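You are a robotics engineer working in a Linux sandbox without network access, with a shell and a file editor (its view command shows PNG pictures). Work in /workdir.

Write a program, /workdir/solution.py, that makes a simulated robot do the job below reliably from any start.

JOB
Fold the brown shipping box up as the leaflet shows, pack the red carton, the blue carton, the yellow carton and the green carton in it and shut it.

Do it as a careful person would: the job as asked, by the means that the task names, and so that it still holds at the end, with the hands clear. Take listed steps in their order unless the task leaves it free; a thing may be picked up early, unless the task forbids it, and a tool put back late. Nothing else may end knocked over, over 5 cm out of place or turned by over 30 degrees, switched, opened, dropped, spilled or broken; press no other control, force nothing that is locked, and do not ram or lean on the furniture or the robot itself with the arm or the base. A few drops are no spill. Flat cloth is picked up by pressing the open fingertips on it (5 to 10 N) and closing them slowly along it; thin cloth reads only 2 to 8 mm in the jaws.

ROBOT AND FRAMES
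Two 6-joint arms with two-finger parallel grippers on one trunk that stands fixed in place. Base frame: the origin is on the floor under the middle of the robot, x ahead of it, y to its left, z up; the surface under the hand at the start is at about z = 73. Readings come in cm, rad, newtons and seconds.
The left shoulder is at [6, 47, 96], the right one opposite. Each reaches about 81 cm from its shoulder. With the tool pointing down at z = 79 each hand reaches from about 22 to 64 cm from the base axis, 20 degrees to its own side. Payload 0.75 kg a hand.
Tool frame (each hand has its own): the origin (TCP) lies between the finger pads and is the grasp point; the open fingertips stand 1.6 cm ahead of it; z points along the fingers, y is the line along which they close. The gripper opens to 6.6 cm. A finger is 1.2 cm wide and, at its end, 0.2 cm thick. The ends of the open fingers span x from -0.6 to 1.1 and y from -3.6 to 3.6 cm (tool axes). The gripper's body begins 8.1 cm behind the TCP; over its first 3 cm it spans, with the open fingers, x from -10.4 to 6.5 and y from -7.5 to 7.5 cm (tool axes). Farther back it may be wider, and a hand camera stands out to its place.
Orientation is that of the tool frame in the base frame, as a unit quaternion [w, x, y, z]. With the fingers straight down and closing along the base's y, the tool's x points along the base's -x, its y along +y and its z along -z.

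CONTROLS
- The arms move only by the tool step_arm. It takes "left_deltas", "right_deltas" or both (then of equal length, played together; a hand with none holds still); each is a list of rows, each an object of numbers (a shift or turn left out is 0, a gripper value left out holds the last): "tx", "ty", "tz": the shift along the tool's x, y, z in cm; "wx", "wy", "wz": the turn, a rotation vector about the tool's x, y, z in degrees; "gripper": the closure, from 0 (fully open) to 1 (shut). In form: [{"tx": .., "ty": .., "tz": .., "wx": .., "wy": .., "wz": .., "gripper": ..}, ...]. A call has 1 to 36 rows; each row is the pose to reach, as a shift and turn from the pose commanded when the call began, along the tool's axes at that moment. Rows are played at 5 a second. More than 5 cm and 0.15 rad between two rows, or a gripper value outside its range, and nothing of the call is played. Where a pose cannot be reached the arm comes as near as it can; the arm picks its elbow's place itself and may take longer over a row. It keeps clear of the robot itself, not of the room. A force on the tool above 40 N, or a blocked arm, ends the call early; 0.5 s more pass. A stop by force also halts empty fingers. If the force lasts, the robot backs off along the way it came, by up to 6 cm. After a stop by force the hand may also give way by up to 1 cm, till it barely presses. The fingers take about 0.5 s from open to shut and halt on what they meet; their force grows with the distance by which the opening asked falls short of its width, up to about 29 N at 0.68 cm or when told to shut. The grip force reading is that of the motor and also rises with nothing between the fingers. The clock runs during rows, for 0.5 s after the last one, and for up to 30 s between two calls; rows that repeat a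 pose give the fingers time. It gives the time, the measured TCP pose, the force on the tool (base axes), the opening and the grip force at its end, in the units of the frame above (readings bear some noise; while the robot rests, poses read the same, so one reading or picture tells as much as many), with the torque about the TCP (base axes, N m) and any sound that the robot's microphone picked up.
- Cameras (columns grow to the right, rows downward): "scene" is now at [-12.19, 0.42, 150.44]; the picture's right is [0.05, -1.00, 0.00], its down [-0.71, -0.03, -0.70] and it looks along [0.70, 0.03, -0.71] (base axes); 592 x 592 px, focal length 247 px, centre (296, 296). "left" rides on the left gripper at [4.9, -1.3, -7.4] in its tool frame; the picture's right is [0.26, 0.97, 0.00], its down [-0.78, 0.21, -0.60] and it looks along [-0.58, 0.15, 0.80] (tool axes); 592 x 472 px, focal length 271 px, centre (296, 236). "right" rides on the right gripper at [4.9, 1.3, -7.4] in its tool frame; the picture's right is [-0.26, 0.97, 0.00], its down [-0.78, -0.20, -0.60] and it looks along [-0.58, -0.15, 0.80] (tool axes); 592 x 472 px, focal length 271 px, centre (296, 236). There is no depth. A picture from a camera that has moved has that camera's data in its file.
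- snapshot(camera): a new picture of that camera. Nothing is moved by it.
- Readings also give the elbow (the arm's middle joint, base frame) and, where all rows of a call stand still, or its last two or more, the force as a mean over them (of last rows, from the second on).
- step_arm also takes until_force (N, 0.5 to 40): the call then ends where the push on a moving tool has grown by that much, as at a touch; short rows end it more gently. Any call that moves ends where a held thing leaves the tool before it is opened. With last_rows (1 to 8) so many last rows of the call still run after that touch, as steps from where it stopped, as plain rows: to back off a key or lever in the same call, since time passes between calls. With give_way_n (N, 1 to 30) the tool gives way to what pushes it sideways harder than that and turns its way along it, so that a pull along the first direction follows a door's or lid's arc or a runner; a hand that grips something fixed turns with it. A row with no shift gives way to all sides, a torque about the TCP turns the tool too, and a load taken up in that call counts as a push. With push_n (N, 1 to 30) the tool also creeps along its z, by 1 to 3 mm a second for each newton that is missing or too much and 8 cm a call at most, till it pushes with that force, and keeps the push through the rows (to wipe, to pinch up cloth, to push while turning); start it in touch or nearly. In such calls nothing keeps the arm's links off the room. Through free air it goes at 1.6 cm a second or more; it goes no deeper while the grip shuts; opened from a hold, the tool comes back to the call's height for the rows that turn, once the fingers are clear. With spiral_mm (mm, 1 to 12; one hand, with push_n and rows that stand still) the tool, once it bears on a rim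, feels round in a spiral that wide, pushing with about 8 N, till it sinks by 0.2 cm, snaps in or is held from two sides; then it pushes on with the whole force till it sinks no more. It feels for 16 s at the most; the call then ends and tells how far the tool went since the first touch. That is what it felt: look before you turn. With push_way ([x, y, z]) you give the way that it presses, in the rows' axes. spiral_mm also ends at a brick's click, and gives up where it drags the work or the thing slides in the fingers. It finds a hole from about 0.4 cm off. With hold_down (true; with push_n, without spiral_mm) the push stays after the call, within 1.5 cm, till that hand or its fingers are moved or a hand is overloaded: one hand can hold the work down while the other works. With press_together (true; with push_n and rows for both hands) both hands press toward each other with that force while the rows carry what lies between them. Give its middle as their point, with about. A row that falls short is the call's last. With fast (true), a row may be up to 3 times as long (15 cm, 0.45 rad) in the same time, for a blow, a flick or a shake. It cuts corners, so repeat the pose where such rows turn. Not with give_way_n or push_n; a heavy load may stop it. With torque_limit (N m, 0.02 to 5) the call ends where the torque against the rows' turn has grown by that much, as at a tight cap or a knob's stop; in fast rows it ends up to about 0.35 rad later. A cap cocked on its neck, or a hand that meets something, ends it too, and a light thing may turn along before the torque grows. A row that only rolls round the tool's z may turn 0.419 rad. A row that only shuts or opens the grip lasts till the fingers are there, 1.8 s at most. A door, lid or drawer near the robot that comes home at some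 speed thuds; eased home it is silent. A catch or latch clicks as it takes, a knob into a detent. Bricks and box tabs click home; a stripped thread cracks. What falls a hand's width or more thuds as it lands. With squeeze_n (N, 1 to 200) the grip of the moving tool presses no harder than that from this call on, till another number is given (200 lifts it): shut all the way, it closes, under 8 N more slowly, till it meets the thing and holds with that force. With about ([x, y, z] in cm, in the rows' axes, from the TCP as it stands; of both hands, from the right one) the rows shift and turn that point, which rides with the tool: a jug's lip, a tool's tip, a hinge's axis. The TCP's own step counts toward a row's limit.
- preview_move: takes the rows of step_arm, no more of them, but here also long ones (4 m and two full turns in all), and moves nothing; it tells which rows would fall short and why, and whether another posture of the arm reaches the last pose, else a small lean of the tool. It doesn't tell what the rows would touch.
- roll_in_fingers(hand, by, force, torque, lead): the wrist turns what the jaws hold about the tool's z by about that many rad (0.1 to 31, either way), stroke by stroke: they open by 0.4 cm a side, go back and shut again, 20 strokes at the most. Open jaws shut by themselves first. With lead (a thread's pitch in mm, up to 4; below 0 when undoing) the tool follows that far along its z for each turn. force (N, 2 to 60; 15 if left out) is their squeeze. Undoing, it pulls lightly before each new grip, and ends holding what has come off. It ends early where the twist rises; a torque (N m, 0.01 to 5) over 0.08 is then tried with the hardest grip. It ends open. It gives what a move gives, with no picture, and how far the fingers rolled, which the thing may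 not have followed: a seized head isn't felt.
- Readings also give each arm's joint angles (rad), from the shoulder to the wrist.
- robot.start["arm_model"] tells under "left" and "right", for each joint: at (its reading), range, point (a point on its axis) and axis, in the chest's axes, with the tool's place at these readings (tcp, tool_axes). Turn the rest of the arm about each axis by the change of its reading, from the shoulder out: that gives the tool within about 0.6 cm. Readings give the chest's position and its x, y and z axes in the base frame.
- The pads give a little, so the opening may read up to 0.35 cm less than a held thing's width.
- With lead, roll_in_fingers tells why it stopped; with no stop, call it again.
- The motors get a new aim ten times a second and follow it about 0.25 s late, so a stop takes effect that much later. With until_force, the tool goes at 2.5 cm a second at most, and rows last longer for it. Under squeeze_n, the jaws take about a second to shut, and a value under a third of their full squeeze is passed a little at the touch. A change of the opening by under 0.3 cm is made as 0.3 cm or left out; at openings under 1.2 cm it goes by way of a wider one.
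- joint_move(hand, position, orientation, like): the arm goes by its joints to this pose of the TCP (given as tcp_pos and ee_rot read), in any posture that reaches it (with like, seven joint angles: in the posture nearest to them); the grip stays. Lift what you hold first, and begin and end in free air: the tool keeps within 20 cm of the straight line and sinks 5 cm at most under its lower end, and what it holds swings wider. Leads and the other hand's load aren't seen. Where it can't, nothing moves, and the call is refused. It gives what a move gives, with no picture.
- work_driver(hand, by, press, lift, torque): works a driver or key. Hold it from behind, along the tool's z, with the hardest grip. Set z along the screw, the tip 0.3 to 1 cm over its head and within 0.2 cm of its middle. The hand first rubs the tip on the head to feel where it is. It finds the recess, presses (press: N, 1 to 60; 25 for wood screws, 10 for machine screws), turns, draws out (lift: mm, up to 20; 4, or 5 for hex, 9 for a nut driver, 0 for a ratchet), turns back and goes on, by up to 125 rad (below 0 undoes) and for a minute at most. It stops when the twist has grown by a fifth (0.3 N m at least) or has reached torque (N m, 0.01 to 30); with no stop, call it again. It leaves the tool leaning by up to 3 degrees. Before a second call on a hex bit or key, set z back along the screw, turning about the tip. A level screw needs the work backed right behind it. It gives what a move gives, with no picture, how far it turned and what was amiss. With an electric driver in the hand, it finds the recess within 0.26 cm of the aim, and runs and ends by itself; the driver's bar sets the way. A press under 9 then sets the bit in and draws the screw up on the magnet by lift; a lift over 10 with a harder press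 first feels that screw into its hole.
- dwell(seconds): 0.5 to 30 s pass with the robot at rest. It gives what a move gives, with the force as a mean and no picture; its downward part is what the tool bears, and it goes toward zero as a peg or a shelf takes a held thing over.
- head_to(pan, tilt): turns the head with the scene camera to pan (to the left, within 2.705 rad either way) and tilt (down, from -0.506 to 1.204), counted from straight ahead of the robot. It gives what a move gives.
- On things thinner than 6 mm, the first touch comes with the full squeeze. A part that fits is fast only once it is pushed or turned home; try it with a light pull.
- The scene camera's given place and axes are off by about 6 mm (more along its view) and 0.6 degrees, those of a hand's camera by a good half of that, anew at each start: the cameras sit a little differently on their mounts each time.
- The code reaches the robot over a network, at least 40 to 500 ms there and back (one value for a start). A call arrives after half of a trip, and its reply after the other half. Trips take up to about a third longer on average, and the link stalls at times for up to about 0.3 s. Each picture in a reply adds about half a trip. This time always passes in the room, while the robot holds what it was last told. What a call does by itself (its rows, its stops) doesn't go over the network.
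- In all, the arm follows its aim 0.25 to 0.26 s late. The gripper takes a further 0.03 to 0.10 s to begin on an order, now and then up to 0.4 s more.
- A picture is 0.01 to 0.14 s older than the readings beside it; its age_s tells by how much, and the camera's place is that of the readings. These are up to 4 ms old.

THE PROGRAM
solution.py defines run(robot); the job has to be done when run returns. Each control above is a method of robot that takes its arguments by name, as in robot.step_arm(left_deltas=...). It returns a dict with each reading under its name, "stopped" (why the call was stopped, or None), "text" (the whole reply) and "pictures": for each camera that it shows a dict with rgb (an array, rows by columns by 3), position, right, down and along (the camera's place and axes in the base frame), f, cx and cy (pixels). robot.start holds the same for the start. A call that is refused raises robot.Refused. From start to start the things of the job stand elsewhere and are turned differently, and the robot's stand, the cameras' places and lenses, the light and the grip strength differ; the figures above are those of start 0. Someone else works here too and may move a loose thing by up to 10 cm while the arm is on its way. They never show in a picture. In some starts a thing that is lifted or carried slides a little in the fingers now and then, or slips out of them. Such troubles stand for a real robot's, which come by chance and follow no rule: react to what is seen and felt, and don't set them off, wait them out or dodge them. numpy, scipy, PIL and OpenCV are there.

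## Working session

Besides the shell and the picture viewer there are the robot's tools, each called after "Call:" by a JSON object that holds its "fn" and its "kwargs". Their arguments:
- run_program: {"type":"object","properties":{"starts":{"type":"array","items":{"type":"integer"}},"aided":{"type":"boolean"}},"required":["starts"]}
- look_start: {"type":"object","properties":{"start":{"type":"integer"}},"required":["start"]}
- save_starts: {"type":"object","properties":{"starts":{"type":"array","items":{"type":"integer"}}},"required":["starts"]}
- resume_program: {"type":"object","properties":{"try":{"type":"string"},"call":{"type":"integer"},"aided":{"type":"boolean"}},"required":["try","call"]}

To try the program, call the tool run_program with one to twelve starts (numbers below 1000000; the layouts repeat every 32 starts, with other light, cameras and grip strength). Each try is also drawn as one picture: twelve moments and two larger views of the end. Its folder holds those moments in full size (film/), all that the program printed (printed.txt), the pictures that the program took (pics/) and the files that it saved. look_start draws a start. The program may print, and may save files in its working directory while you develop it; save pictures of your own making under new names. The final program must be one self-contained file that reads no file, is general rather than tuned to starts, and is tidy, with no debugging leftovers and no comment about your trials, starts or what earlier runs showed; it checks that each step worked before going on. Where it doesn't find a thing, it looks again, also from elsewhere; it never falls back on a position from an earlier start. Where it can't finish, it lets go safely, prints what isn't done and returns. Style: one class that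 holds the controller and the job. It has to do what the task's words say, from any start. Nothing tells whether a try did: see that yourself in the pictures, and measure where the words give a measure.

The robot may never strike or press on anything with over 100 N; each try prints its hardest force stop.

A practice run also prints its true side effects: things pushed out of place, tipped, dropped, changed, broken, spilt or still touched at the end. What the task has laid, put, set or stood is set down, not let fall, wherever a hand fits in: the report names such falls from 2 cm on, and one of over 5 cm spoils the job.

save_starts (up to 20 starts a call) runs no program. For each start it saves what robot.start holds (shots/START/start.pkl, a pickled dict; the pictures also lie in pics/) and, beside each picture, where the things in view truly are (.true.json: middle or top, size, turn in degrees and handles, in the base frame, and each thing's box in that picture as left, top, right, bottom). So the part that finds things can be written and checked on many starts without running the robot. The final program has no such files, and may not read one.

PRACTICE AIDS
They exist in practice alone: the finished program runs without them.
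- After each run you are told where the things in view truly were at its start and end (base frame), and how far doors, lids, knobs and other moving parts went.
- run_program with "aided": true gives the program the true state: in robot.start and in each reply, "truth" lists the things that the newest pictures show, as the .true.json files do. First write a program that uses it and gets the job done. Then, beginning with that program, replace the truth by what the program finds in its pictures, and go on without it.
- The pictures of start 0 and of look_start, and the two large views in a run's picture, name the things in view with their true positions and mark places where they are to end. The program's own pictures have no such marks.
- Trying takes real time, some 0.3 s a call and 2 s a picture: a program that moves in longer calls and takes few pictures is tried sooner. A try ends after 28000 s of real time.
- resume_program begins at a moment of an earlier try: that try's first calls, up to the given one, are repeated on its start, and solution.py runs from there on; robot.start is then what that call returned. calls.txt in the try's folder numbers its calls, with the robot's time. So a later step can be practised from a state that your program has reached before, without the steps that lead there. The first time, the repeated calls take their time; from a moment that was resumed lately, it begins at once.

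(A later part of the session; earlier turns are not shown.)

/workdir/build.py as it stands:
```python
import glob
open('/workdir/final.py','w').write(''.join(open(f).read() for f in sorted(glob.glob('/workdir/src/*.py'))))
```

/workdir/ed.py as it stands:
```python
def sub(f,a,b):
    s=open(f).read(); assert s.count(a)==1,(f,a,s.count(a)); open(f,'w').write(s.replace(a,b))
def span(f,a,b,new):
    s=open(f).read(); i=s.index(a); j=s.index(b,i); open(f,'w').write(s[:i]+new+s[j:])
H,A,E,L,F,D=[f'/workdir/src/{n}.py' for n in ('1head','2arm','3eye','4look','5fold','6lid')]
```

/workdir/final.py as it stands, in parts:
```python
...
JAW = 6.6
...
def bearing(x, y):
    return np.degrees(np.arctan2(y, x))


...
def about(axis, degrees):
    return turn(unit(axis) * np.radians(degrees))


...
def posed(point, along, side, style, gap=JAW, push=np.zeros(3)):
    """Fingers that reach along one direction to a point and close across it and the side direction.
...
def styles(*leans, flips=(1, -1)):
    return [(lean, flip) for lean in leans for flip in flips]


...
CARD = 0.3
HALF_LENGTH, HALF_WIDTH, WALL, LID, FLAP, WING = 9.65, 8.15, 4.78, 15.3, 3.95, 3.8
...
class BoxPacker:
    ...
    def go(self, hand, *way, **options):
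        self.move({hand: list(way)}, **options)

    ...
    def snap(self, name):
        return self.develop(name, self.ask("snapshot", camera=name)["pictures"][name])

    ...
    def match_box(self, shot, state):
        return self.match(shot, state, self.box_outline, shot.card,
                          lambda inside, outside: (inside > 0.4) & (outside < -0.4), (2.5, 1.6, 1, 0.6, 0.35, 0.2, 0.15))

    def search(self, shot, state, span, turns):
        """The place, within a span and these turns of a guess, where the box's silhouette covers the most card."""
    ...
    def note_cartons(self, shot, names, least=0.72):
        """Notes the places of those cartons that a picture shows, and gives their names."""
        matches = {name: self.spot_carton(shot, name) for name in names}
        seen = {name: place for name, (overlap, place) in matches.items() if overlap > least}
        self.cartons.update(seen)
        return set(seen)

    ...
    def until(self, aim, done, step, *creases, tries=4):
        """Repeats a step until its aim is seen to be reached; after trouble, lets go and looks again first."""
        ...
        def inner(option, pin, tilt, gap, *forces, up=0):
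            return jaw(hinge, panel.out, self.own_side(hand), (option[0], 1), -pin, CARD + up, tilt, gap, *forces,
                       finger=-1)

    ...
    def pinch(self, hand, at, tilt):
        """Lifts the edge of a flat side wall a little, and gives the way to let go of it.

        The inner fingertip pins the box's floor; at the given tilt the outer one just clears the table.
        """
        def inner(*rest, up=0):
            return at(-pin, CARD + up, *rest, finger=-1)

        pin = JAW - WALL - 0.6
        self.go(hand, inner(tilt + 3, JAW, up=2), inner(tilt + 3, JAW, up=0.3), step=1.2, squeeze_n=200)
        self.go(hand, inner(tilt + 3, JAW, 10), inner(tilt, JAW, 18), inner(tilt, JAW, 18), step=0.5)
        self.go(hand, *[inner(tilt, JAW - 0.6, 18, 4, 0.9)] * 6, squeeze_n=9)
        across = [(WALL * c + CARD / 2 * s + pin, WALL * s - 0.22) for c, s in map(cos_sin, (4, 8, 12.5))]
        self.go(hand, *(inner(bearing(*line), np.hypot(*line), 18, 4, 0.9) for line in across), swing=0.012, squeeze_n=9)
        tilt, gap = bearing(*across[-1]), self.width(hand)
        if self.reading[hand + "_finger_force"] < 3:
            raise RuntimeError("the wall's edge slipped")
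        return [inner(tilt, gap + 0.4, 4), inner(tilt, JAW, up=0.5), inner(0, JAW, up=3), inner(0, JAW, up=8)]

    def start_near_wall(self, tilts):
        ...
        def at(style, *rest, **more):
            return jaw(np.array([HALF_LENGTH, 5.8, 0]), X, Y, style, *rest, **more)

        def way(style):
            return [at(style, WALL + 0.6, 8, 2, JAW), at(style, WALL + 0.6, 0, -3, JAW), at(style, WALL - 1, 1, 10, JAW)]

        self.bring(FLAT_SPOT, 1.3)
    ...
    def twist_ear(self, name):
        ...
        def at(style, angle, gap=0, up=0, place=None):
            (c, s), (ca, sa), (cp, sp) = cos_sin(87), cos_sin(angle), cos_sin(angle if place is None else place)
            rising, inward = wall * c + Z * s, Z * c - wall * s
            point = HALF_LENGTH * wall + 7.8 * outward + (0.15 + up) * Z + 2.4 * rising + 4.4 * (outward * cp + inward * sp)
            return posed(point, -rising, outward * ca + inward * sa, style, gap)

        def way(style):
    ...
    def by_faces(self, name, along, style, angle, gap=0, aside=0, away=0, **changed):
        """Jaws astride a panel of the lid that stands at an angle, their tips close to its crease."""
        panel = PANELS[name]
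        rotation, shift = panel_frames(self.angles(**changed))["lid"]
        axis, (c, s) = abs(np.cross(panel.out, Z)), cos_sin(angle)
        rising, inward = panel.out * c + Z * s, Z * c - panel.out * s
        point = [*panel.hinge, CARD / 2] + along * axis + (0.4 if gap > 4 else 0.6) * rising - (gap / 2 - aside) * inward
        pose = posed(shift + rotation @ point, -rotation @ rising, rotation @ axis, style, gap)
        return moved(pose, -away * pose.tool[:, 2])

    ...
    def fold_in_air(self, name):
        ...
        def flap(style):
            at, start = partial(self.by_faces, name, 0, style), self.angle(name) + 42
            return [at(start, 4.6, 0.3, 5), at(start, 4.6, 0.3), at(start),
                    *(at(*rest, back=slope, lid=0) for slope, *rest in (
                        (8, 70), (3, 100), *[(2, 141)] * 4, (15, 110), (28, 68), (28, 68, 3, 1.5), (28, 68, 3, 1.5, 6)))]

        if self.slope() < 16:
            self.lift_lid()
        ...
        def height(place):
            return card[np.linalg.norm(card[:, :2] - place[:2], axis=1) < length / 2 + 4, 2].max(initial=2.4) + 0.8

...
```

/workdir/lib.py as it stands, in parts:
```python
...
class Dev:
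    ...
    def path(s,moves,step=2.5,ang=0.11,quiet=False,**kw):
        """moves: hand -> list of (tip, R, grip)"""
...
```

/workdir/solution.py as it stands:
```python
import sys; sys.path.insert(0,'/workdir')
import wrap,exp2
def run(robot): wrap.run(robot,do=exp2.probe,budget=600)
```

```bash
cd /workdir; sed -n 1480,1770p final.py
```

```text
            self.lift_lid()
        self.hold_front(FOLD_SPOTS[name])
        self.survey_lid()
        way, options = (flap, styles(0, 15, 30, -15)) if name == "flap" else (wing, styles(30, 40, 20))
        poses = way(self.approach(self.rear, way, options))
        self.go(self.rear, *poses[:2])
        self.go(self.rear, poses[2], poses[2], step=0.5)
        self.expect(name, 65)
        self.go(self.rear, *poses[3:-1], step=1.2, swing=0.08)
        self.go(self.rear, poses[-1])
        self.survey_lid(name)

    def overfold_wing(self, name):
        """Bites a wing flat onto the lid, after which it leans inward enough to pass the side wall."""
        self.hold_front(SWEEP_SPOT)
        self.survey_lid()
        self.bite(self.rear, name, 0, WING, 166)
        self.expect(name, 94, 2)
        self.expect("back", 0, 2)
        self.expect("lid", 0, 2)
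        self.survey_lid(name)

    # The cartons

    def carton_grip(self, hold, place, up=0, gap=0):
        """The grip on a carton at (x, y, yaw) in the base frame; hold is (turn from its long side, lean, flip)."""
        side = about(Z, place[2] + hold[0])[:, 0]
        return self.to_box(posed(np.array([*place[:2], TABLE + 0.8 + up]), -Z, side, hold[1:], gap))

    def move_carton(self, name, goal, yaws, holds, floor=0):
        """Carries a carton as low as the card allows to (x, y) in the base frame and sets it down at one of the yaws."""
        (length, width, thickness), before = CARTONS[name], self.cartons[name]
        hand, card = HANDS[int(before[1] < 0)], self.card_points() - TABLE * Z

        def height(place):
            return card[np.linalg.norm(card[:, :2] - place[:2], axis=1) < length / 2 + 4, 2].max(initial=2.4) + 0.8

        def way(option):
            (hold, yaw), start = option, self.cartons[name]
            end = np.array([*goal, start[2] + (yaw - start[2] + 180) % 360 - 180])
            at, gap = partial(self.carton_grip, hold), JAW if hold[0] else width + 2.2
            release = width + 0.9 if floor else gap
            return [at(start, 9, gap), at(start, 0, gap), at(start),
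                    *(at(place, height(place)) for place in np.linspace(start, end, 3 + int(abs(end - start)[:2].sum() / 4))),
                    at(end, floor), at(end, floor, release), at(end, 9, release)]

        options = [(hold, yaw) for hold in sorted(holds, key=self.failed_holds.count) for yaw in yaws]
        option = self.choose(hand, way, options, 0.15)
        self.failed_holds.append(option[0])
        self.travel(hand, way(option)[0])
        if not self.note_cartons(self.snap(hand), [name], 0.75) or np.linalg.norm((self.cartons[name] - before)[:2]) > 4:
            self.park(hand)
            return self.find_cartons([name])
        poses = way(self.choose(hand, way, options, 0.15))
        self.travel(hand, poses[0])
        self.go(hand, poses[1])
        self.go(hand, poses[2], squeeze_n=16)
        for stretch in (poses[3:4], poses[4:-3], poses[-3:-2]):
            if self.width(hand) > thickness - 0.6:
                self.go(hand, *stretch, step=1.6)
        if self.width(hand) > thickness - 0.6:
            self.go(hand, poses[-2], squeeze_n=200)
            self.go(hand, poses[-1])
            self.failed_holds.clear()
            if self.note_cartons(self.snap(hand), [name], 0.6):
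                return self.park(hand)
        self.let_go(hand)
        self.find_cartons([name])

    def is_aside(self, place, margin=0):
        """Whether a place is out of the area that the folding needs, and in easy reach."""
        x, y = place[:2]
        return not -38 - margin < self.mirror * y < 31 + margin and np.hypot(x - 6, abs(y) - 47) < 52 - margin

    def free_place(self, name):
        """The nearest bit of bare table out of the way, within reach of the hand on a carton's side."""
        shots, here = [self.snap("scene")], self.cartons[name]
        hand, left = HANDS[int(here[1] < 0)], np.sign(here[1])
        target = self.to_box(Pose(np.array([40, 44 * left, TABLE]), np.eye(3))).tip
        self.take_view(hand, target, target + 36 * Z, (X, -X))
        shots.append(self.snap(hand))
        self.note_cartons(shots[-1], CARTONS)
        ring = np.array([[radius * c, radius * s, 0] for radius in (2, 5, 7) for c, s in map(cos_sin, range(0, 360, 30))])

        def cost(place):
            bare = max(np.mean(self.sample(shot.card, self.view(shot, self.state).project(ring + [*place, TABLE]),
                                           np.zeros((len(ring), 2)), np.zeros(1)) < -0.4) for shot in shots)
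            crowd = min(np.linalg.norm(other[:2] - place) for key, other in self.cartons.items() if key != name)
            return np.linalg.norm(place - here[:2]) + 200 * (1 - bare) + 20 * max(0, 12 - crowd)

        places = [np.array([x, y * left]) for x in range(32, 53, 2) for y in range(34, 56, 2)]
        return min((place for place in places if self.is_aside(place, 3)), key=cost)

    def set_aside(self, name):
        length, width, _ = CARTONS[name]
        turns = (0, 90, 18, -18, 72, 108) if length == width else (0, 18, -18, 32, -32) + (90,) * (length < 6)
        holds = [(turn, *style) for turn in turns for style in styles(0, 14, -14, 26, -26, 36, -36, 45, -45)]
        self.move_carton(name, self.free_place(name), self.cartons[name][2] + np.array([0, 50, -50]), holds)

    def make_room(self):
        self.find_cartons(CARTONS)
        for name in sorted(CARTONS, key=lambda name: -abs(self.cartons[name][1])):
            self.until(f"moving the {name} carton aside", lambda: self.is_aside(self.cartons[name]),
                       partial(self.set_aside, name), tries=5)

    def is_packed(self, name):
        """Whether the carton lies in the box, clear of the wings and the flap."""
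        (origin, axes), (length, width, _), (x, y, yaw) = self.box_frame(), CARTONS[name], self.cartons[name]
        corners = prism(whole([(length / 2, -width / 2), (length / 2, width / 2)]), 0) @ about(Z, yaw).T
        return (abs((corners + [x, y, TABLE] - origin) @ axes)[:, :2] < (8.2, 6.2)).all()

    def pack(self):
        """Packs the cartons; one that cannot be packed from where it lies is first set down elsewhere."""
        def put_in(name):
            self.observe("scene")
            self.bring(PACK_SPOT, 2)
            self.let_go(*HANDS)
            (origin, axes), (length, width, _), (x, y) = self.box_frame(), CARTONS[name], SLOTS[name]
            holds = [(turn, *style) for style in styles(0, 12, -12, 24, -24) for turn in (0, 90)[:1 + (length == width)]]
            yaws = bearing(*axes[:2, 0]) + np.arange(0, 360, 90 if length == width else 180)
            self.move_carton(name, (origin + axes @ [x, -self.mirror * y, 0])[:2], yaws, holds, CARD)

        def all_packed():
            self.take_view(self.fore, 0 * Z, 34 * Z)
            seen = self.note_cartons(self.snap(self.fore), CARTONS, 0.6)
            self.park(self.fore)
            self.find_cartons(set(CARTONS) - seen)
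            return all(map(self.is_packed, CARTONS))

        def pack_all():
            for name in CARTONS:
                steps = cycle((put_in, put_in, put_in, self.set_aside))
                self.until(f"packing the {name} carton", partial(self.is_packed, name), lambda: next(steps)(name), tries=7)

        self.bring(PACK_SPOT)
        self.let_go(*HANDS)
        self.until("packing the cartons", all_packed, pack_all, tries=2)

    # Shutting

    def on_lid(self, panel, y, z, **angles):
        rotation, shift = panel_frames(self.angles(**angles))[panel]
        return rotation @ [0, y, z] + shift

    def stand_lid_up(self):
        """Sweeps the lid over the box with a fingertip, which creases it, and lets it spring back upright."""
        def finger(style, back, lid, reach):
            point = self.on_lid("lid", 12.95 + reach, -0.5, back=back, lid=lid)
            under = np.array([0, -0.52, -2.04]) * (reach == LID)
            return posed(point + under, np.array([0, -0.67, -0.74]), X, style, 0)

        def sweep(style):
            poses = [finger(style, *station) for station in (
                (10, 0, LID), (30, 0, LID), (50, 0, LID), (68, 0, LID), (80, 10, 11), (88, 20, 8), (90, 35, 7),
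                (90, 48, 7), (90, 58, 7), (90, 66, 7))]
            return [moved(poses[0], 3 * Y + 6 * Z), moved(poses[0], 3 * Y + Z), *poses]

        def hold(style):
            pose = posed(np.array([0, -7.8 + 0.55, 5.1]), -Z, -Y, style, 5)
            return [moved(pose, 4 * Z - 2 * Y), moved(pose, 0.5 * Z), pose, pressed(pose, 20)]

        self.hold_front(SWEEP_SPOT)
        self.survey_lid()
        style = self.approach(self.rear, sweep, styles(0, 15, -15))
        poses, grip = sweep(style), self.aimed(self.fore)
        self.go(self.fore, pressed(grip, 0), swung(pressed(grip, 3), -8.3 * Y, X, 8), swing=0.03)
        self.go(self.rear, *poses[1:3])
        self.move({self.fore: [pressed(grip, 0), grip], self.rear: poses[3:4]}, swing=0.03)
        self.expect("back", 28, 2)
        self.let_go(self.fore)
        self.go(self.fore, *hold(self.approach(self.fore, hold, styles(45, 38, 30), 0.15)), step=1)
        self.go(self.rear, *poses[4:], step=1)
        self.expect("back", 50)
        self.expect("lid", 36)
        self.go(self.rear, *poses[-2:5:-1], finger(style, 60, 30, 11), finger(style, 45, 25, 13), step=1.2)
        self.go(self.rear, moved(self.aimed(self.rear), 5 * Y + 2 * Z))
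        self.let_go(*HANDS)
        self.gauge_lid()

    def gauge_lid(self):
        """Measures the back wall and the lid from the side."""
        self.loosen(PLACE, (0.6, 0.6, 2))
        self.observe("scene", "back", "lid", "flap")
        self.take_view(self.fore, np.array([0, 5, 6]), np.array([14, -14, 30]), (X - Y, -Y, X))
        if not self.observe(self.fore, "back", "lid", "flap"):
            raise RuntimeError("the lid is not seen")
        self.park(self.fore)

    def tuck_lid(self):
        """The fore hand takes the lid's front corner in its jaws, draws it down and tucks the flap in."""
        def corner(style, back, lid, behind, tilt, gap=JAW, down=0):
            c, s = cos_sin(tilt)
            point = self.on_lid("lid", 28.25 - behind, 0, back=back, lid=lid)
            return posed(point - (Y * c + Z * s) * gap / 2, Y * s - Z * c, X, style, gap, -down * Z)

        def tucking(style, lid, flap, reach=2.3, off=0.0):
            angles = {"back": 90, "lid": lid, "flap": flap}
            across = self.on_lid("lid", 24.25, 0, **angles) - self.on_lid("flap", 28.25 + reach, -off, **angles)
            pose = corner(style, 90, lid, 4, bearing(*across[1:]), min(JAW, np.linalg.norm(across)))
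            return pose._replace(push=max(0, flap - 71) / 12 * Y)

        def way(style):
            back, lid = self.angle("back"), self.angle("lid")
            high, start = (moved(corner(style, back, lid, 2, tilt), 1.2 * Y) for tilt in (20, 0))
            return [moved(high, 9 * Z), moved(start, 4.5 * Z), start,
                    *(moved(corner(style, *station), -lead * Y) for *station, lead in (
                        (65, 42, 2.3, 0, 0), (78, 50, 2.8, 0, 0.3), (87, 58, 3.4, 3, 0.6), (90, 66, 4, 8, 0.6))),
                    tucking(style, 70, 112), tucking(style, 80, 112)]

        def backstop(style, off=0, up=0, force=0):
            return posed(np.array([0, 8.3 + 0.8 + off, 3.2 + up]), -Z, Y, style, 5, -force * Y)

        self.bring(SHUT_SPOT, 1.5)
        self.let_go(*HANDS)
        self.press_front()
        style = self.approach(self.fore, way, styles(0, 12))
        self.go(self.fore, *way(style)[:-2], step=1.2)
        self.expect("back", 86)
        self.expect("lid", 68)
        behind = partial(backstop, self.choose(self.rear, lambda style: [backstop(style, 3, 4), backstop(style)],
                                               styles(45, 55, 25), 0.15))
        self.travel(self.rear, behind(3, 4))
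        self.go(self.rear, behind(1), behind(), step=0.8)
        self.go(self.fore, tucking(style, 69, 71, 2.8, 0.3), step=0.6)
        flaps = 85, 100, 112
        self.move({self.fore: [tucking(style, 70, flap) for flap in flaps],
                   self.rear: [behind(force=(flap - 71) / 12) for flap in flaps]}, step=0.3, swing=0.04)
        self.go(self.fore, tucking(style, 75, 112), tucking(style, 80, 112), step=0.4)
        self.move({self.fore: [corner(style, 90, 80, 4, 12, JAW, 3)], self.rear: [behind()]}, step=0.5)
        self.go(self.fore, corner(style, 90, 85, 4, 6, JAW, 5), *[corner(style, 90, 90, 4, 3, JAW, 12)] * 4, step=0.5)
        self.move({self.fore: [corner(style, 90, 90, 4, 3), moved(corner(style, 90, 90, 4, 3), 6 * Z)],
                   self.rear: [behind(3, 4)]}, step=0.8)
        for name in ("back", "lid", "flap"):
            self.expect(name, 89, 3)
        self.let_go(*HANDS)
        self.wait(3)
        self.gauge_lid()

    # The job

    def fold_side_walls(self):
        self.raise_side_wall("near wall", FLAT_SPOT, partial(self.start_near_wall, cycle((-1.7, -2.3, -1.2))))
        self.raise_side_wall("far wall", WALL_SPOT, self.start_far_wall)

    def fold_ears(self):
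        for name in EARS:
            self.until(f"folding the {name}", lambda: self.angle(name) > 70, partial(self.twist_ear, name), name)

    def fold_lid_panels(self):
        for name in FOLD_SPOTS:
            self.until(f"folding the {name}", lambda: self.angle(name) > 45, partial(self.fold_in_air, name),
                       "back", "lid", name)
        for name in ("near wing", "far wing"):
            self.until(f"bending the {name} in", lambda: self.angle(name) > 85, partial(self.overfold_wing, name),
                       "back", "lid", name)

    def shut(self):
        self.until("shutting the lid", lambda: self.slope() > 174,
                   lambda: self.stand_lid_up() if self.slope() < 52 else self.tuck_lid(), "back", "lid", tries=6)

    def stages(self):
        return [("making room", self.make_room), ("raising the side walls", self.fold_side_walls),
                ("folding the ears in", self.fold_ears), ("rolling the front wall", self.close_front),
                ("folding the wings and the flap", self.fold_lid_panels), ("packing the cartons", self.pack),
                ("shutting the lid", self.shut)]

    def work(self):
        stages = self.stages()
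        try:
            self.calibrate()
            while stages:
                name, stage = stages[0]
                finished = []
                self.until(name, lambda: finished, lambda: finished.append(stage()), tries=2)
                stages.pop(0)
            print("The box is folded, packed and shut.")
        except RuntimeError as trouble:
            print(f"Stopped, as {trouble}. Not done: {', '.join(name for name, _ in stages)}.")
        for hand in HANDS:
            try:
                self.let_go(hand)
            except RuntimeError as trouble:
                print(f"The {hand} hand could not be cleared away: {trouble}.")


def run(robot):
    BoxPacker(robot).work()
```

```bash
cd /workdir; cp -r src src_bak10; cat > /tmp/e.py <<'EOF'
import sys; sys.path.insert(0,'/workdir')
from ed import *
import glob
def S(a,b):
    fs=[f for f in (H,A,E,L,F,D) if a in open(f).read()]
    assert len(fs)==1,(a,fs)
    sub(fs[0],a,b)
S("""                          lambda inside, outside: (inside > 0.4) & (outside < -0.4), (2.5, 1.6, 1, 0.6, 0.35, 0.2, 0.15))
""","""                          lambda inside, outside: (inside > 0.4) & (outside < -0.4),
                          (2.5, 1.6, 1, 0.6, 0.35, 0.2, 0.15))
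""")
S("""        self.go(hand, *(inner(bearing(*line), np.hypot(*line), 18, 4, 0.9) for line in across), swing=0.012, squeeze_n=9)
""","""        self.go(hand, *(inner(bearing(*line), np.hypot(*line), 18, 4, 0.9) for line in across),
                swing=0.012, squeeze_n=9)
""")
S("""            return [at(style, WALL + 0.6, 8, 2, JAW), at(style, WALL + 0.6, 0, -3, JAW), at(style, WALL - 1, 1, 10, JAW)]
""","""            return [at(style, *rest, JAW) for rest in ((WALL + 0.6, 8, 2), (WALL + 0.6, 0, -3), (WALL - 1, 1, 10))]
""")
S("""            point = HALF_LENGTH * wall + 7.8 * outward + (0.15 + up) * Z + 2.4 * rising + 4.4 * (outward * cp + inward * sp)
            return posed(point, -rising, outward * ca + inward * sa, style, gap)
""","""            hinge = HALF_LENGTH * wall + 7.8 * outward + (0.15 + up) * Z + 2.4 * rising
            return posed(hinge + 4.4 * (outward * cp + inward * sp), -rising, outward * ca + inward * sa, style, gap)
""")
S("""        point = [*panel.hinge, CARD / 2] + along * axis + (0.4 if gap > 4 else 0.6) * rising - (gap / 2 - aside) * inward
""","""        hinge = [*panel.hinge, CARD / 2] + along * axis
        point = hinge + (0.4 if gap > 4 else 0.6) * rising - (gap / 2 - aside) * inward
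""")
S("""                        (8, 70), (3, 100), *[(2, 141)] * 4, (15, 110), (28, 68), (28, 68, 3, 1.5), (28, 68, 3, 1.5, 6)))]
""","""                        (8, 70), (3, 100), *[(2, 141)] * 4, (15, 110), (28, 68), (28, 68, 3, 1.5),
                        (28, 68, 3, 1.5, 6)))]
""")
S('''"""Carries a carton as low as the card allows to (x, y) in the base frame and sets it down at one of the yaws."""''',
  '''"""Carries a carton, as low as the card allows, to (x, y) in the base frame and one of the yaws."""''')
S("""            return [at(start, 9, gap), at(start, 0, gap), at(start),
                    *(at(place, height(place)) for place in np.linspace(start, end, 3 + int(abs(end - start)[:2].sum() / 4))),
""","""            places = np.linspace(start, end, 3 + int(abs(end - start)[:2].sum() / 4))
            return [at(start, 9, gap), at(start, 0, gap), at(start), *(at(place, height(place)) for place in places),
""")
S("""        if not self.note_cartons(self.snap(hand), [name], 0.75) or np.linalg.norm((self.cartons[name] - before)[:2]) > 4:
""","""        seen = self.note_cartons(self.snap(hand), [name], 0.75)
        if not seen or np.linalg.norm((self.cartons[name] - before)[:2]) > 4:
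""")
S("""        ring = np.array([[radius * c, radius * s, 0] for radius in (2, 5, 7) for c, s in map(cos_sin, range(0, 360, 30))])
""","""        ring = np.array([radius * about(Z, angle)[:, 0] for radius in (2, 5, 7) for angle in range(0, 360, 30)])
""")
S("""            holds = [(turn, *style) for style in styles(0, 12, -12, 24, -24) for turn in (0, 90)[:1 + (length == width)]]
""","""            turns = (0, 90) if length == width else (0,)
            holds = [(degrees, *style) for style in styles(0, 12, -12, 24, -24) for degrees in turns]
""")
S("""        holds = [(turn, *style) for turn in turns for style in styles(0, 14, -14, 26, -26, 36, -36, 45, -45)]
""","""        holds = [(degrees, *style) for degrees in turns for style in styles(0, 14, -14, 26, -26, 36, -36, 45, -45)]
""")
S("""                self.until(f"packing the {name} carton", partial(self.is_packed, name), lambda: next(steps)(name), tries=7)
""","""                self.until(f"packing the {name} carton", partial(self.is_packed, name), lambda: next(steps)(name),
                           tries=7)
""")
EOF
python3 /tmp/e.py && python3 build.py && awk 'length>120{print FILENAME": "FNR": "length}' final.py; python3 -c "import final"; time timeout 500 python3 dry2.py 0.05 3 2>&1 | tail -20; cp final.py solution.py; cp final.py final_088.py
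```

```text
The box is folded, packed and shut.
3 calls 570 rows 4343 21s [0. 0. 0. 0. 0. 0. 0. 0. 0. 0. 0. 0.]
real	0m21.202s
user	0m21.323s
sys	0m0.062s
```

Call:
{"fn": "run_program", "kwargs": {"starts": [65,67,72,75,79,82,85,92,94,95,77,70]}}

```text
start 65: the program ran to its end; ended at 1553 s after 675 calls; force stops 0; side effects: none; picture: runs/088_start65/film.png
truly, at the start (base frame, cm): brown shipping box middle [34.8, 9.0, 73.1], turned -175.0 degrees; red carton middle [23.3, 41.7, 74.2], turned -160.0 degrees; brown shipping box inside top [34.8, 8.8, 73.3], turned -175.0 degrees; blue carton middle [35.0, 41.2, 74.2], turned 138.0 degrees; yellow carton middle [32.0, -32.4, 73.9], turned -172.0 degrees; green carton middle [53.6, -36.3, 74.1], turned 92.0 degrees; brown shipping box inner wall middle [33.4, 25.0, 73.1], turned to 0.0 degrees (shut 90.0, open 0.0); brown shipping box wall top middle [33.7, 22.3, 73.1], turned to -0.0 degrees (shut 90.0, open 0.0); brown shipping box front wall middle [33.9, 19.6, 73.1], turned to -0.0 degrees (shut 90.0, open 0.0); brown shipping box left front ear middle [45.9, 20.7, 73.1], turned to -0.0 degrees (shut 90.0, open 0.0); brown shipping box lid middle [36.5, -11.5, 73.1], turned to 0.0 degrees (shut 90.0, open 0.0); brown shipping box back wall middle [35.7, -1.5, 73.1], turned to -0.0 degrees (shut 90.0, open 0.0); brown shipping box right front ear middle [21.9, 18.7, 73.1], turned to -0.0 degrees (shut 90.0, open 0.0); brown shipping box right lid wing middle [25.5, -12.8, 73.1], turned to 0.0 degrees (shut 90.0, open 0.0); brown shipping box right back ear middle [23.7, -2.5, 73.1], turned to 0.0 degrees (shut 90.0, open 0.0); brown shipping box left side middle [46.8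, 10.0, 73.1], turned to 0.0 degrees (shut 90.0, open 0.0)
truly, at the end (base frame, cm): brown shipping box middle [39.7, 15.0, 73.1], turned -177.0 degrees; brown shipping box wall top middle [39.2, 22.9, 78.0], turned to 89.3 degrees (shut 90.0, open 0.0); brown shipping box front wall middle [39.2, 23.2, 75.6], turned to 89.4 degrees (shut 90.0, open 0.0); brown shipping box lid flap middle [39.3, 22.1, 76.1], turned to 87.2 degrees (shut 90.0, open 0.0); brown shipping box inner wall middle [39.3, 22.5, 75.6], turned to 89.9 degrees (shut 90.0, open 0.0); brown shipping box right lid wing middle [30.7, 14.1, 76.1], turned to 94.8 degrees (shut 90.0, open 0.0); brown shipping box right side middle [30.0, 14.5, 75.6], turned to 89.4 degrees (shut 90.0, open 0.0); brown shipping box lid middle [39.7, 14.3, 78.0], turned to 92.3 degrees (shut 90.0, open 0.0); brown shipping box left side middle [49.3, 15.6, 75.6], turned to 89.4 degrees (shut 90.0, open 0.0); brown shipping box back wall middle [40.1, 6.8, 75.6], turned to 87.4 degrees (shut 90.0, open 0.0)
truly, parts that move: brown shipping box inner wall turns from 90 (shut) to 0 (open) degrees: 0 at the start, 0 to 106.7 on the way, 89.9 at the end; brown shipping box wall top turns from 90 (shut) to 0 (open) degrees: -0 at the start, -0 to 97.6 on the way, 89.3 at the end; brown shipping box front wall turns from 90 (shut) to 0 (open) degrees: -0 at the start, -0.1 to 90.5 on the way, 89.4 at the end; brown shipping box left front ear turns from 90 (shut) to 0 (open) degrees: -0 at the start, -27.5 to 152.8 on the way, 89.6 at the end; brown shipping box lid turns from 90 (shut) to 0 (open) degrees: 0 at the start, -2.1 to 92.3 on the way, 92.3 at the end; brown shipping box back wall turns from 90 (shut) to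 0 (open) degrees: -0 at the start, -0.8 to 90.5 on the way, 87.4 at the end; brown shipping box right front ear turns from 90 (shut) to 0 (open) degrees: -0 at the start, -30.1 to 154 on the way, 89.6 at the end; brown shipping box right lid wing turns from 90 (shut) to 0 (open) degrees: 0 at the start, 0 to 169.9 on the way, 94.8 at the end
The box is folded, packed and shut.

start 67: the program ran to its end; ended at 1510 s after 671 calls; force stops 0; side effects: none; picture: runs/088_start67/film.png
truly, at the start (base frame, cm): brown shipping box middle [44.2, 9.6, 73.1], turned 146.0 degrees; red carton middle [28.1, 25.9, 74.2], turned 93.0 degrees; brown shipping box inside top [44.1, 9.5, 73.3], turned 146.0 degrees; blue carton middle [33.9, 35.0, 74.2], turned -121.0 degrees; yellow carton middle [31.0, -33.3, 73.9], turned 157.0 degrees; green carton middle [53.1, -13.5, 74.1], turned 34.0 degrees; brown shipping box left lid wing middle [41.7, -13.9, 73.1], turned to 0.0 degrees (shut 90.0, open 0.0); brown shipping box lid middle [32.7, -7.5, 73.1], turned to 0.0 degrees (shut 90.0, open 0.0); brown shipping box lid flap middle [27.4, -15.5, 73.1], turned to 0.0 degrees (shut 90.0, open 0.0); brown shipping box left back ear middle [48.4, -5.8, 73.1], turned to 0.0 degrees (shut 90.0, open 0.0); brown shipping box back wall middle [38.3, 0.8, 73.1], turned to -0.0 degrees (shut 90.0, open 0.0); brown shipping box right lid wing middle [23.4, -1.7, 73.1], turned to 0.0 degrees (shut 90.0, open 0.0); brown shipping box right side middle [34.2, 16.3, 73.1], turned to 0.0 degrees (shut 90.0, open 0.0); brown shipping box right front ear middle [40.1, 25.2, 73.1], turned to -0.0 degrees (shut 90.0, open 0.0); brown shipping box left side middle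 [54.2, 2.9, 73.1], turned to 0.0 degrees (shut 90.0, open 0.0); brown shipping box right back ear middle [28.3, 7.6, 73.1], turned to 0.0 degrees (shut 90.0, open 0.0)
truly, at the end (base frame, cm): brown shipping box middle [39.6, 15.3, 73.1], turned -177.0 degrees; brown shipping box inside top [39.6, 15.1, 73.3], turned -177.0 degrees; brown shipping box wall top middle [39.2, 23.1, 78.0], turned to 89.4 degrees (shut 90.0, open 0.0); brown shipping box front wall middle [39.2, 23.5, 75.6], turned to 89.4 degrees (shut 90.0, open 0.0); brown shipping box inner wall middle [39.2, 22.8, 75.6], turned to 89.7 degrees (shut 90.0, open 0.0); brown shipping box lid flap middle [39.3, 22.3, 75.5], turned to 85.5 degrees (shut 90.0, open 0.0); brown shipping box right side middle [29.9, 14.8, 75.6], turned to 89.5 degrees (shut 90.0, open 0.0); brown shipping box right lid wing middle [30.5, 14.4, 75.9], turned to 93.3 degrees (shut 90.0, open 0.0); brown shipping box lid middle [39.6, 14.6, 77.7], turned to 94.2 degrees (shut 90.0, open 0.0); brown shipping box left side middle [49.2, 15.7, 75.6], turned to 89.5 degrees (shut 90.0, open 0.0); brown shipping box back wall middle [40.0, 7.0, 75.6], turned to 87.5 degrees (shut 90.0, open 0.0)
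truly, parts that move: brown shipping box left lid wing turns from 90 (shut) to 0 (open) degrees: 0 at the start, 0 to 172 on the way, 95.4 at the end; brown shipping box lid turns from 90 (shut) to 0 (open) degrees: 0 at the start, -0.3 to 94.2 on the way, 94.2 at the end; brown shipping box lid flap turns from 90 (shut) to 0 (open) degrees: 0 at the start, 0 to 100 on the way, 85.5 at the end; brown shipping box left back ear turns from 90 (shut) to 0 (open) degrees: 0 at the start, -19.7 to 152.6 on the way, 89.5 at the end; brown shipping box back wall turns from 90 (shut) to 0 (open) degrees: -0 at the start, -0.4 to 90.5 on the way, 87.5 at the end; brown shipping box right lid wing turns from 90 (shut) to 0 (open) degrees: 0 at the start, 0 to 168 on the way, 93.3 at the end; brown shipping box right side turns from 90 (shut) to 0 (open) degrees: 0 at the start, 0 to 148.6 on the way, 89.5 at the end; brown shipping box right front ear turns from 90 (shut) to 0 (open) degrees: -0 at the start, -30 to 153.6 on the way, 89.6 at the end
The box is folded, packed and shut.

start 72: the program ran to its end; ended at 1493 s after 659 calls; force stops 0; side effects: none; picture: runs/088_start72/film.png
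truly, at the start (base frame, cm): brown shipping box middle [41.8, -2.9, 73.1], turned -15.0 degrees; red carton middle [30.4, 24.7, 74.2], turned -174.0 degrees; brown shipping box inside top [41.8, -2.7, 73.3], turned -15.0 degrees; blue carton middle [33.3, 42.9, 74.2], turned 74.0 degrees; yellow carton middle [56.9, -26.1, 73.9], turned -92.0 degrees; green carton middle [53.4, -39.1, 74.1], turned -14.0 degrees; brown shipping box left lid wing middle [36.4, 20.1, 73.1], turned to 0.0 degrees (shut 90.0, open 0.0); brown shipping box lid middle [47.0, 17.0, 73.1], turned to 0.0 degrees (shut 90.0, open 0.0); brown shipping box left back ear middle [32.8, 10.3, 73.1], turned to 0.0 degrees (shut 90.0, open 0.0); brown shipping box back wall middle [44.4, 7.3, 73.1], turned to -0.0 degrees (shut 90.0, open 0.0); brown shipping box lid flap middle [49.4, 26.3, 73.1], turned to 0.0 degrees (shut 90.0, open 0.0); brown shipping box left side middle [30.1, 0.1, 73.1], turned to 0.0 degrees (shut 90.0, open 0.0); brown shipping box right lid wing middle [57.8, 14.5, 73.1], turned to 0.0 degrees (shut 90.0, open 0.0); brown shipping box right back ear middle [56.1, 4.2, 73.1], turned to 0.0 degrees (shut 90.0, open 0.0); brown shipping box right side middle [53.4, -6.0, 73.1], turned to 0.0 degrees (shut 90.0, open 0.0); brown shipping box inner wall middle [37.7, -18.4, 73.1], turned to 0.0 degrees (shut 90.0, open 0.0)
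truly, at the end (base frame, cm): brown shipping box middle [40.2, -15.5, 73.1], turned -3.0 degrees; red carton middle [43.8, -12.7, 74.5], turned -3.0 degrees; blue carton middle [37.3, -12.5, 74.5], turned 177.0 degrees; yellow carton middle [44.2, -18.9, 74.2], turned -2.0 degrees; green carton middle [36.7, -18.5, 74.4], turned -2.0 degrees; brown shipping box wall top middle [39.8, -23.3, 78.0], turned to 89.5 degrees (shut 90.0, open 0.0); brown shipping box front wall middle [39.8, -23.6, 75.6], turned to 89.4 degrees (shut 90.0, open 0.0); brown shipping box inner wall middle [39.9, -22.9, 75.6], turned to 89.6 degrees (shut 90.0, open 0.0); brown shipping box lid flap middle [39.9, -22.6, 75.3], turned to 87.9 degrees (shut 90.0, open 0.0); brown shipping box left side middle [30.6, -15.0, 75.6], turned to 89.4 degrees (shut 90.0, open 0.0); brown shipping box left lid wing middle [31.2, -14.8, 75.8], turned to 93.7 degrees (shut 90.0, open 0.0); brown shipping box lid middle [40.2, -15.0, 77.6], turned to 92.3 degrees (shut 90.0, open 0.0); brown shipping box right front ear middle [46.6, -23.6, 75.6], turned to 89.6 degrees (shut 90.0, open 0.0); brown shipping box left back ear middle [33.6, -7.3, 75.6], turned to 89.7 degrees (shut 90.0, open 0.0); brown shipping box right side middle [49.9, -15.9, 75.6], turned to 89.4 degrees (shut 90.0, open 0.0); brown shipping box back wall middle [40.6, -7.3, 75.6], turned to 90.1 degrees (shut 90.0, open 0.0)
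truly, parts that move: brown shipping box left lid wing turns from 90 (shut) to 0 (open) degrees: 0 at the start, 0 to 168.8 on the way, 93.7 at the end; brown shipping box lid turns from 90 (shut) to 0 (open) degrees: 0 at the start, -2 to 92.3 on the way, 92.3 at the end; brown shipping box left back ear turns from 90 (shut) to 0 (open) degrees: 0 at the start, -30.7 to 154.1 on the way, 89.7 at the end; brown shipping box back wall turns from 90 (shut) to 0 (open) degrees: -0 at the start, -0.6 to 90.5 on the way, 90.1 at the end; brown shipping box lid flap turns from 90 (shut) to 0 (open) degrees: 0 at the start, 0 to 106.8 on the way, 87.9 at the end; brown shipping box left side turns from 90 (shut) to 0 (open) degrees: 0 at the start, 0 to 148.7 on the way, 89.4 at the end; brown shipping box right lid wing turns from 90 (shut) to 0 (open) degrees: 0 at the start, 0 to 167.4 on the way, 93.2 at the end; brown shipping box right back ear turns from 90 (shut) to 0 (open) degrees: 0 at the start, -26.8 to 153.6 on the way, 89.7 at the end
The box is folded, packed and shut.

start 75: the program ran to its end; ended at 1511 s after 644 calls; force stops 0; side effects: none; picture: runs/088_start75/film.png
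truly, at the start (base frame, cm): brown shipping box middle [39.6, 11.0, 73.1], turned -163.0 degrees; red carton middle [26.4, 35.4, 74.2], turned -37.0 degrees; brown shipping box inside top [39.7, 10.8, 73.3], turned -163.0 degrees; blue carton middle [34.1, 38.0, 74.2], turned -97.0 degrees; yellow carton middle [35.9, -36.1, 73.9], turned 166.0 degrees; green carton middle [29.0, -20.2, 74.1], turned 8.0 degrees; brown shipping box wall top middle [35.8, 23.7, 73.1], turned to -0.0 degrees (shut 90.0, open 0.0); brown shipping box inner wall middle [35.0, 26.3, 73.1], turned to 0.0 degrees (shut 90.0, open 0.0); brown shipping box front wall middle [36.6, 21.1, 73.1], turned to -0.0 degrees (shut 90.0, open 0.0); brown shipping box right back ear middle [31.1, -2.6, 73.1], turned to 0.0 degrees (shut 90.0, open 0.0); brown shipping box right front ear middle [25.0, 17.8, 73.1], turned to -0.0 degrees (shut 90.0, open 0.0); brown shipping box right lid wing middle [35.1, -12.3, 73.1], turned to 0.0 degrees (shut 90.0, open 0.0); brown shipping box left front ear middle [48.0, 24.7, 73.1], turned to -0.0 degrees (shut 90.0, open 0.0); brown shipping box right side middle [28.1, 7.5, 73.1], turned to 0.0 degrees (shut 90.0, open 0.0); brown shipping box back wall middle [42.7, 0.8, 73.1], turned to -0.0 degrees (shut 90.0, open 0.0); brown shipping box left side middle [51.2, 14.5, 73.1], turned to 0.0 degrees (shut 90.0, open 0.0)
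truly, at the end (base frame, cm): brown shipping box middle [39.0, 15.6, 73.1], turned -178.0 degrees; brown shipping box inside top [39.0, 15.4, 73.3], turned -178.0 degrees; brown shipping box wall top middle [38.7, 23.4, 78.0], turned to 88.3 degrees (shut 90.0, open 0.0); brown shipping box front wall middle [38.7, 23.8, 75.6], turned to 89.4 degrees (shut 90.0, open 0.0); brown shipping box inner wall middle [38.7, 23.0, 75.6], turned to 90.8 degrees (shut 90.0, open 0.0); brown shipping box lid flap middle [38.7, 22.6, 75.5], turned to 85.5 degrees (shut 90.0, open 0.0); brown shipping box right side middle [29.3, 15.2, 75.6], turned to 89.6 degrees (shut 90.0, open 0.0); brown shipping box right lid wing middle [29.8, 14.8, 75.9], turned to 91.7 degrees (shut 90.0, open 0.0); brown shipping box lid middle [39.0, 14.9, 77.7], turned to 94.2 degrees (shut 90.0, open 0.0); brown shipping box left side middle [48.6, 15.9, 75.6], turned to 89.6 degrees (shut 90.0, open 0.0); brown shipping box back wall middle [39.2, 7.3, 75.6], turned to 87.5 degrees (shut 90.0, open 0.0)
truly, parts that move: brown shipping box wall top turns from 90 (shut) to 0 (open) degrees: -0 at the start, -0 to 97.7 on the way, 88.3 at the end; brown shipping box inner wall turns from 90 (shut) to 0 (open) degrees: 0 at the start, 0 to 110.2 on the way, 90.8 at the end; brown shipping box front wall turns from 90 (shut) to 0 (open) degrees: -0 at the start, -0.1 to 90.4 on the way, 89.4 at the end; brown shipping box right back ear turns from 90 (shut) to 0 (open) degrees: 0 at the start, -30.4 to 153.8 on the way, 89.8 at the end; brown shipping box right front ear turns from 90 (shut) to 0 (open) degrees: -0 at the start, -30 to 153.9 on the way, 89.6 at the end; brown shipping box right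 lid wing turns from 90 (shut) to 0 (open) degrees: 0 at the start, 0 to 164.3 on the way, 91.7 at the end; brown shipping box left front ear turns from 90 (shut) to 0 (open) degrees: -0 at the start, -27.8 to 153.1 on the way, 89.6 at the end; brown shipping box right side turns from 90 (shut) to 0 (open) degrees: 0 at the start, 0 to 148.6 on the way, 89.6 at the end
The box is folded, packed and shut.

start 79: the program ran to its end; ended at 1634 s after 644 calls; force stops 0; side effects: none; picture: runs/088_start79/film.png
truly, at the start (base frame, cm): brown shipping box middle [46.6, -0.5, 73.1], turned 180.0 degrees; red carton middle [29.4, 30.0, 74.2], turned 159.0 degrees; brown shipping box inside top [46.6, -0.7, 73.3], turned 180.0 degrees; blue carton middle [33.9, 21.7, 74.2], turned 91.0 degrees; yellow carton middle [26.2, -23.0, 73.9], turned -50.0 degrees; green carton middle [28.3, -50.2, 74.1], turned -92.0 degrees; brown shipping box right lid wing middle [35.5, -21.4, 73.1], turned to 0.0 degrees (shut 90.0, open 0.0); brown shipping box right front ear middle [34.7, 10.3, 73.1], turned to -0.0 degrees (shut 90.0, open 0.0); brown shipping box lid middle [46.5, -21.2, 73.1], turned to 0.0 degrees (shut 90.0, open 0.0); brown shipping box right back ear middle [34.5, -11.0, 73.1], turned to 0.0 degrees (shut 90.0, open 0.0); brown shipping box lid flap middle [46.4, -30.8, 73.1], turned to 0.0 degrees (shut 90.0, open 0.0); brown shipping box inner wall middle [46.7, 15.5, 73.1], turned to 0.0 degrees (shut 90.0, open 0.0); brown shipping box wall top middle [46.7, 12.8, 73.1], turned to -0.0 degrees (shut 90.0, open 0.0); brown shipping box front wall middle [46.7, 10.0, 73.1], turned to -0.0 degrees (shut 90.0, open 0.0); brown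 shipping box back wall middle [46.6, -11.1, 73.1], turned to -0.0 degrees (shut 90.0, open 0.0); brown shipping box right side middle [34.6, -0.5, 73.1], turned to 0.0 degrees (shut 90.0, open 0.0)
truly, at the end (base frame, cm): brown shipping box middle [40.1, 15.9, 73.1], turned -178.0 degrees; brown shipping box inside top [40.1, 15.8, 73.3], turned -178.0 degrees; brown shipping box wall top middle [39.8, 23.8, 78.0], turned to 89.1 degrees (shut 90.0, open 0.0); brown shipping box front wall middle [39.7, 24.1, 75.6], turned to 89.4 degrees (shut 90.0, open 0.0); brown shipping box inner wall middle [39.8, 23.4, 75.6], turned to 90.0 degrees (shut 90.0, open 0.0); brown shipping box lid flap middle [39.8, 23.0, 75.3], turned to 86.5 degrees (shut 90.0, open 0.0); brown shipping box right side middle [30.4, 15.6, 75.6], turned to 89.5 degrees (shut 90.0, open 0.0); brown shipping box right lid wing middle [31.0, 15.2, 75.8], turned to 93.7 degrees (shut 90.0, open 0.0); brown shipping box lid middle [40.1, 15.4, 77.6], turned to 93.5 degrees (shut 90.0, open 0.0); brown shipping box left side middle [49.7, 16.3, 75.6], turned to 89.5 degrees (shut 90.0, open 0.0); brown shipping box back wall middle [40.4, 7.7, 75.6], turned to 88.9 degrees (shut 90.0, open 0.0)
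truly, parts that move: brown shipping box right lid wing turns from 90 (shut) to 0 (open) degrees: 0 at the start, 0 to 168.3 on the way, 93.7 at the end; brown shipping box right front ear turns from 90 (shut) to 0 (open) degrees: -0 at the start, -39.2 to 153.6 on the way, 89.6 at the end; brown shipping box lid turns from 90 (shut) to 0 (open) degrees: 0 at the start, -0.3 to 93.5 on the way, 93.5 at the end; brown shipping box right back ear turns from 90 (shut) to 0 (open) degrees: 0 at the start, -39.6 to 153.8 on the way, 89.5 at the end; brown shipping box lid flap turns from 90 (shut) to 0 (open) degrees: 0 at the start, 0 to 102.8 on the way, 86.5 at the end; brown shipping box inner wall turns from 90 (shut) to 0 (open) degrees: 0 at the start, 0 to 109.2 on the way, 90 at the end; brown shipping box wall top turns from 90 (shut) to 0 (open) degrees: -0 at the start, -0 to 97.8 on the way, 89.1 at the end; brown shipping box front wall turns from 90 (shut) to 0 (open) degrees: -0 at the start, -0.1 to 90.5 on the way, 89.4 at the end
The box is folded, packed and shut.

start 82: the program ran to its end; ended at 1503 s after 678 calls; force stops 0; side effects: none; picture: runs/088_start82/film.png
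truly, at the start (base frame, cm): brown shipping box middle [43.3, 4.3, 73.1], turned -173.0 degrees; red carton middle [39.8, 41.3, 74.2], turned 152.0 degrees; brown shipping box inside top [43.3, 4.1, 73.3], turned -173.0 degrees; blue carton middle [65.8, 40.5, 74.2], turned 91.0 degrees; yellow carton middle [38.4, -38.5, 73.9], turned -8.0 degrees; green carton middle [59.6, -33.8, 74.1], turned 32.0 degrees; brown shipping box inner wall middle [41.4, 20.2, 73.1], turned to 0.0 degrees (shut 90.0, open 0.0); brown shipping box wall top middle [41.7, 17.5, 73.1], turned to -0.0 degrees (shut 90.0, open 0.0); brown shipping box front wall middle [42.1, 14.8, 73.1], turned to -0.0 degrees (shut 90.0, open 0.0); brown shipping box right front ear middle [30.1, 13.6, 73.1], turned to -0.0 degrees (shut 90.0, open 0.0); brown shipping box right lid wing middle [34.7, -17.8, 73.1], turned to 0.0 degrees (shut 90.0, open 0.0); brown shipping box right back ear middle [32.5, -7.6, 73.1], turned to 0.0 degrees (shut 90.0, open 0.0); brown shipping box left front ear middle [54.0, 16.3, 73.1], turned to -0.0 degrees (shut 90.0, open 0.0); brown shipping box right side middle [31.3, 2.9, 73.1], turned to 0.0 degrees (shut 90.0, open 0.0); brown shipping box lid middle [45.7, -16.2, 73.1], turned to 0.0 degrees (shut 90.0, open 0.0); brown shipping box back wall middle [44.5, -6.2, 73.1], turned to -0.0 degrees (shut 90.0, open 0.0)
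truly, at the end (base frame, cm): brown shipping box middle [39.3, 14.9, 73.1], turned -178.0 degrees; brown shipping box inside top [39.4, 14.8, 73.3], turned -178.0 degrees; brown shipping box wall top middle [39.0, 22.8, 78.0], turned to 89.0 degrees (shut 90.0, open 0.0); brown shipping box front wall middle [39.0, 23.1, 75.6], turned to 89.4 degrees (shut 90.0, open 0.0); brown shipping box inner wall middle [39.1, 22.4, 75.6], turned to 90.1 degrees (shut 90.0, open 0.0); brown shipping box lid flap middle [39.1, 22.0, 75.3], turned to 87.3 degrees (shut 90.0, open 0.0); brown shipping box right side middle [29.7, 14.6, 75.6], turned to 89.5 degrees (shut 90.0, open 0.0); brown shipping box right lid wing middle [30.3, 14.3, 75.8], turned to 94.6 degrees (shut 90.0, open 0.0); brown shipping box lid middle [39.4, 14.4, 77.6], turned to 92.8 degrees (shut 90.0, open 0.0); brown shipping box left side middle [49.0, 15.3, 75.6], turned to 89.5 degrees (shut 90.0, open 0.0); brown shipping box back wall middle [39.7, 6.8, 75.6], turned to 89.7 degrees (shut 90.0, open 0.0)
truly, parts that move: brown shipping box inner wall turns from 90 (shut) to 0 (open) degrees: 0 at the start, 0 to 110.4 on the way, 90.1 at the end; brown shipping box wall top turns from 90 (shut) to 0 (open) degrees: -0 at the start, -0 to 97.1 on the way, 89 at the end; brown shipping box front wall turns from 90 (shut) to 0 (open) degrees: -0 at the start, -0.1 to 90.5 on the way, 89.4 at the end; brown shipping box right front ear turns from 90 (shut) to 0 (open) degrees: -0 at the start, -28.8 to 154.2 on the way, 89.6 at the end; brown shipping box right lid wing turns from 90 (shut) to 0 (open) degrees: 0 at the start, 0 to 170 on the way, 94.6 at the end; brown shipping box right back ear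 turns from 90 (shut) to 0 (open) degrees: 0 at the start, -29.2 to 154 on the way, 89.6 at the end; brown shipping box left front ear turns from 90 (shut) to 0 (open) degrees: -0 at the start, -27.8 to 152.9 on the way, 89.6 at the end; brown shipping box right side turns from 90 (shut) to 0 (open) degrees: 0 at the start, 0 to 148.1 on the way, 89.5 at the end
The box is folded, packed and shut.

start 85: the program ran to its end; ended at 1556 s after 708 calls; force stops 1, the hardest at 40 N; side effects: none; picture: runs/088_start85/film.png
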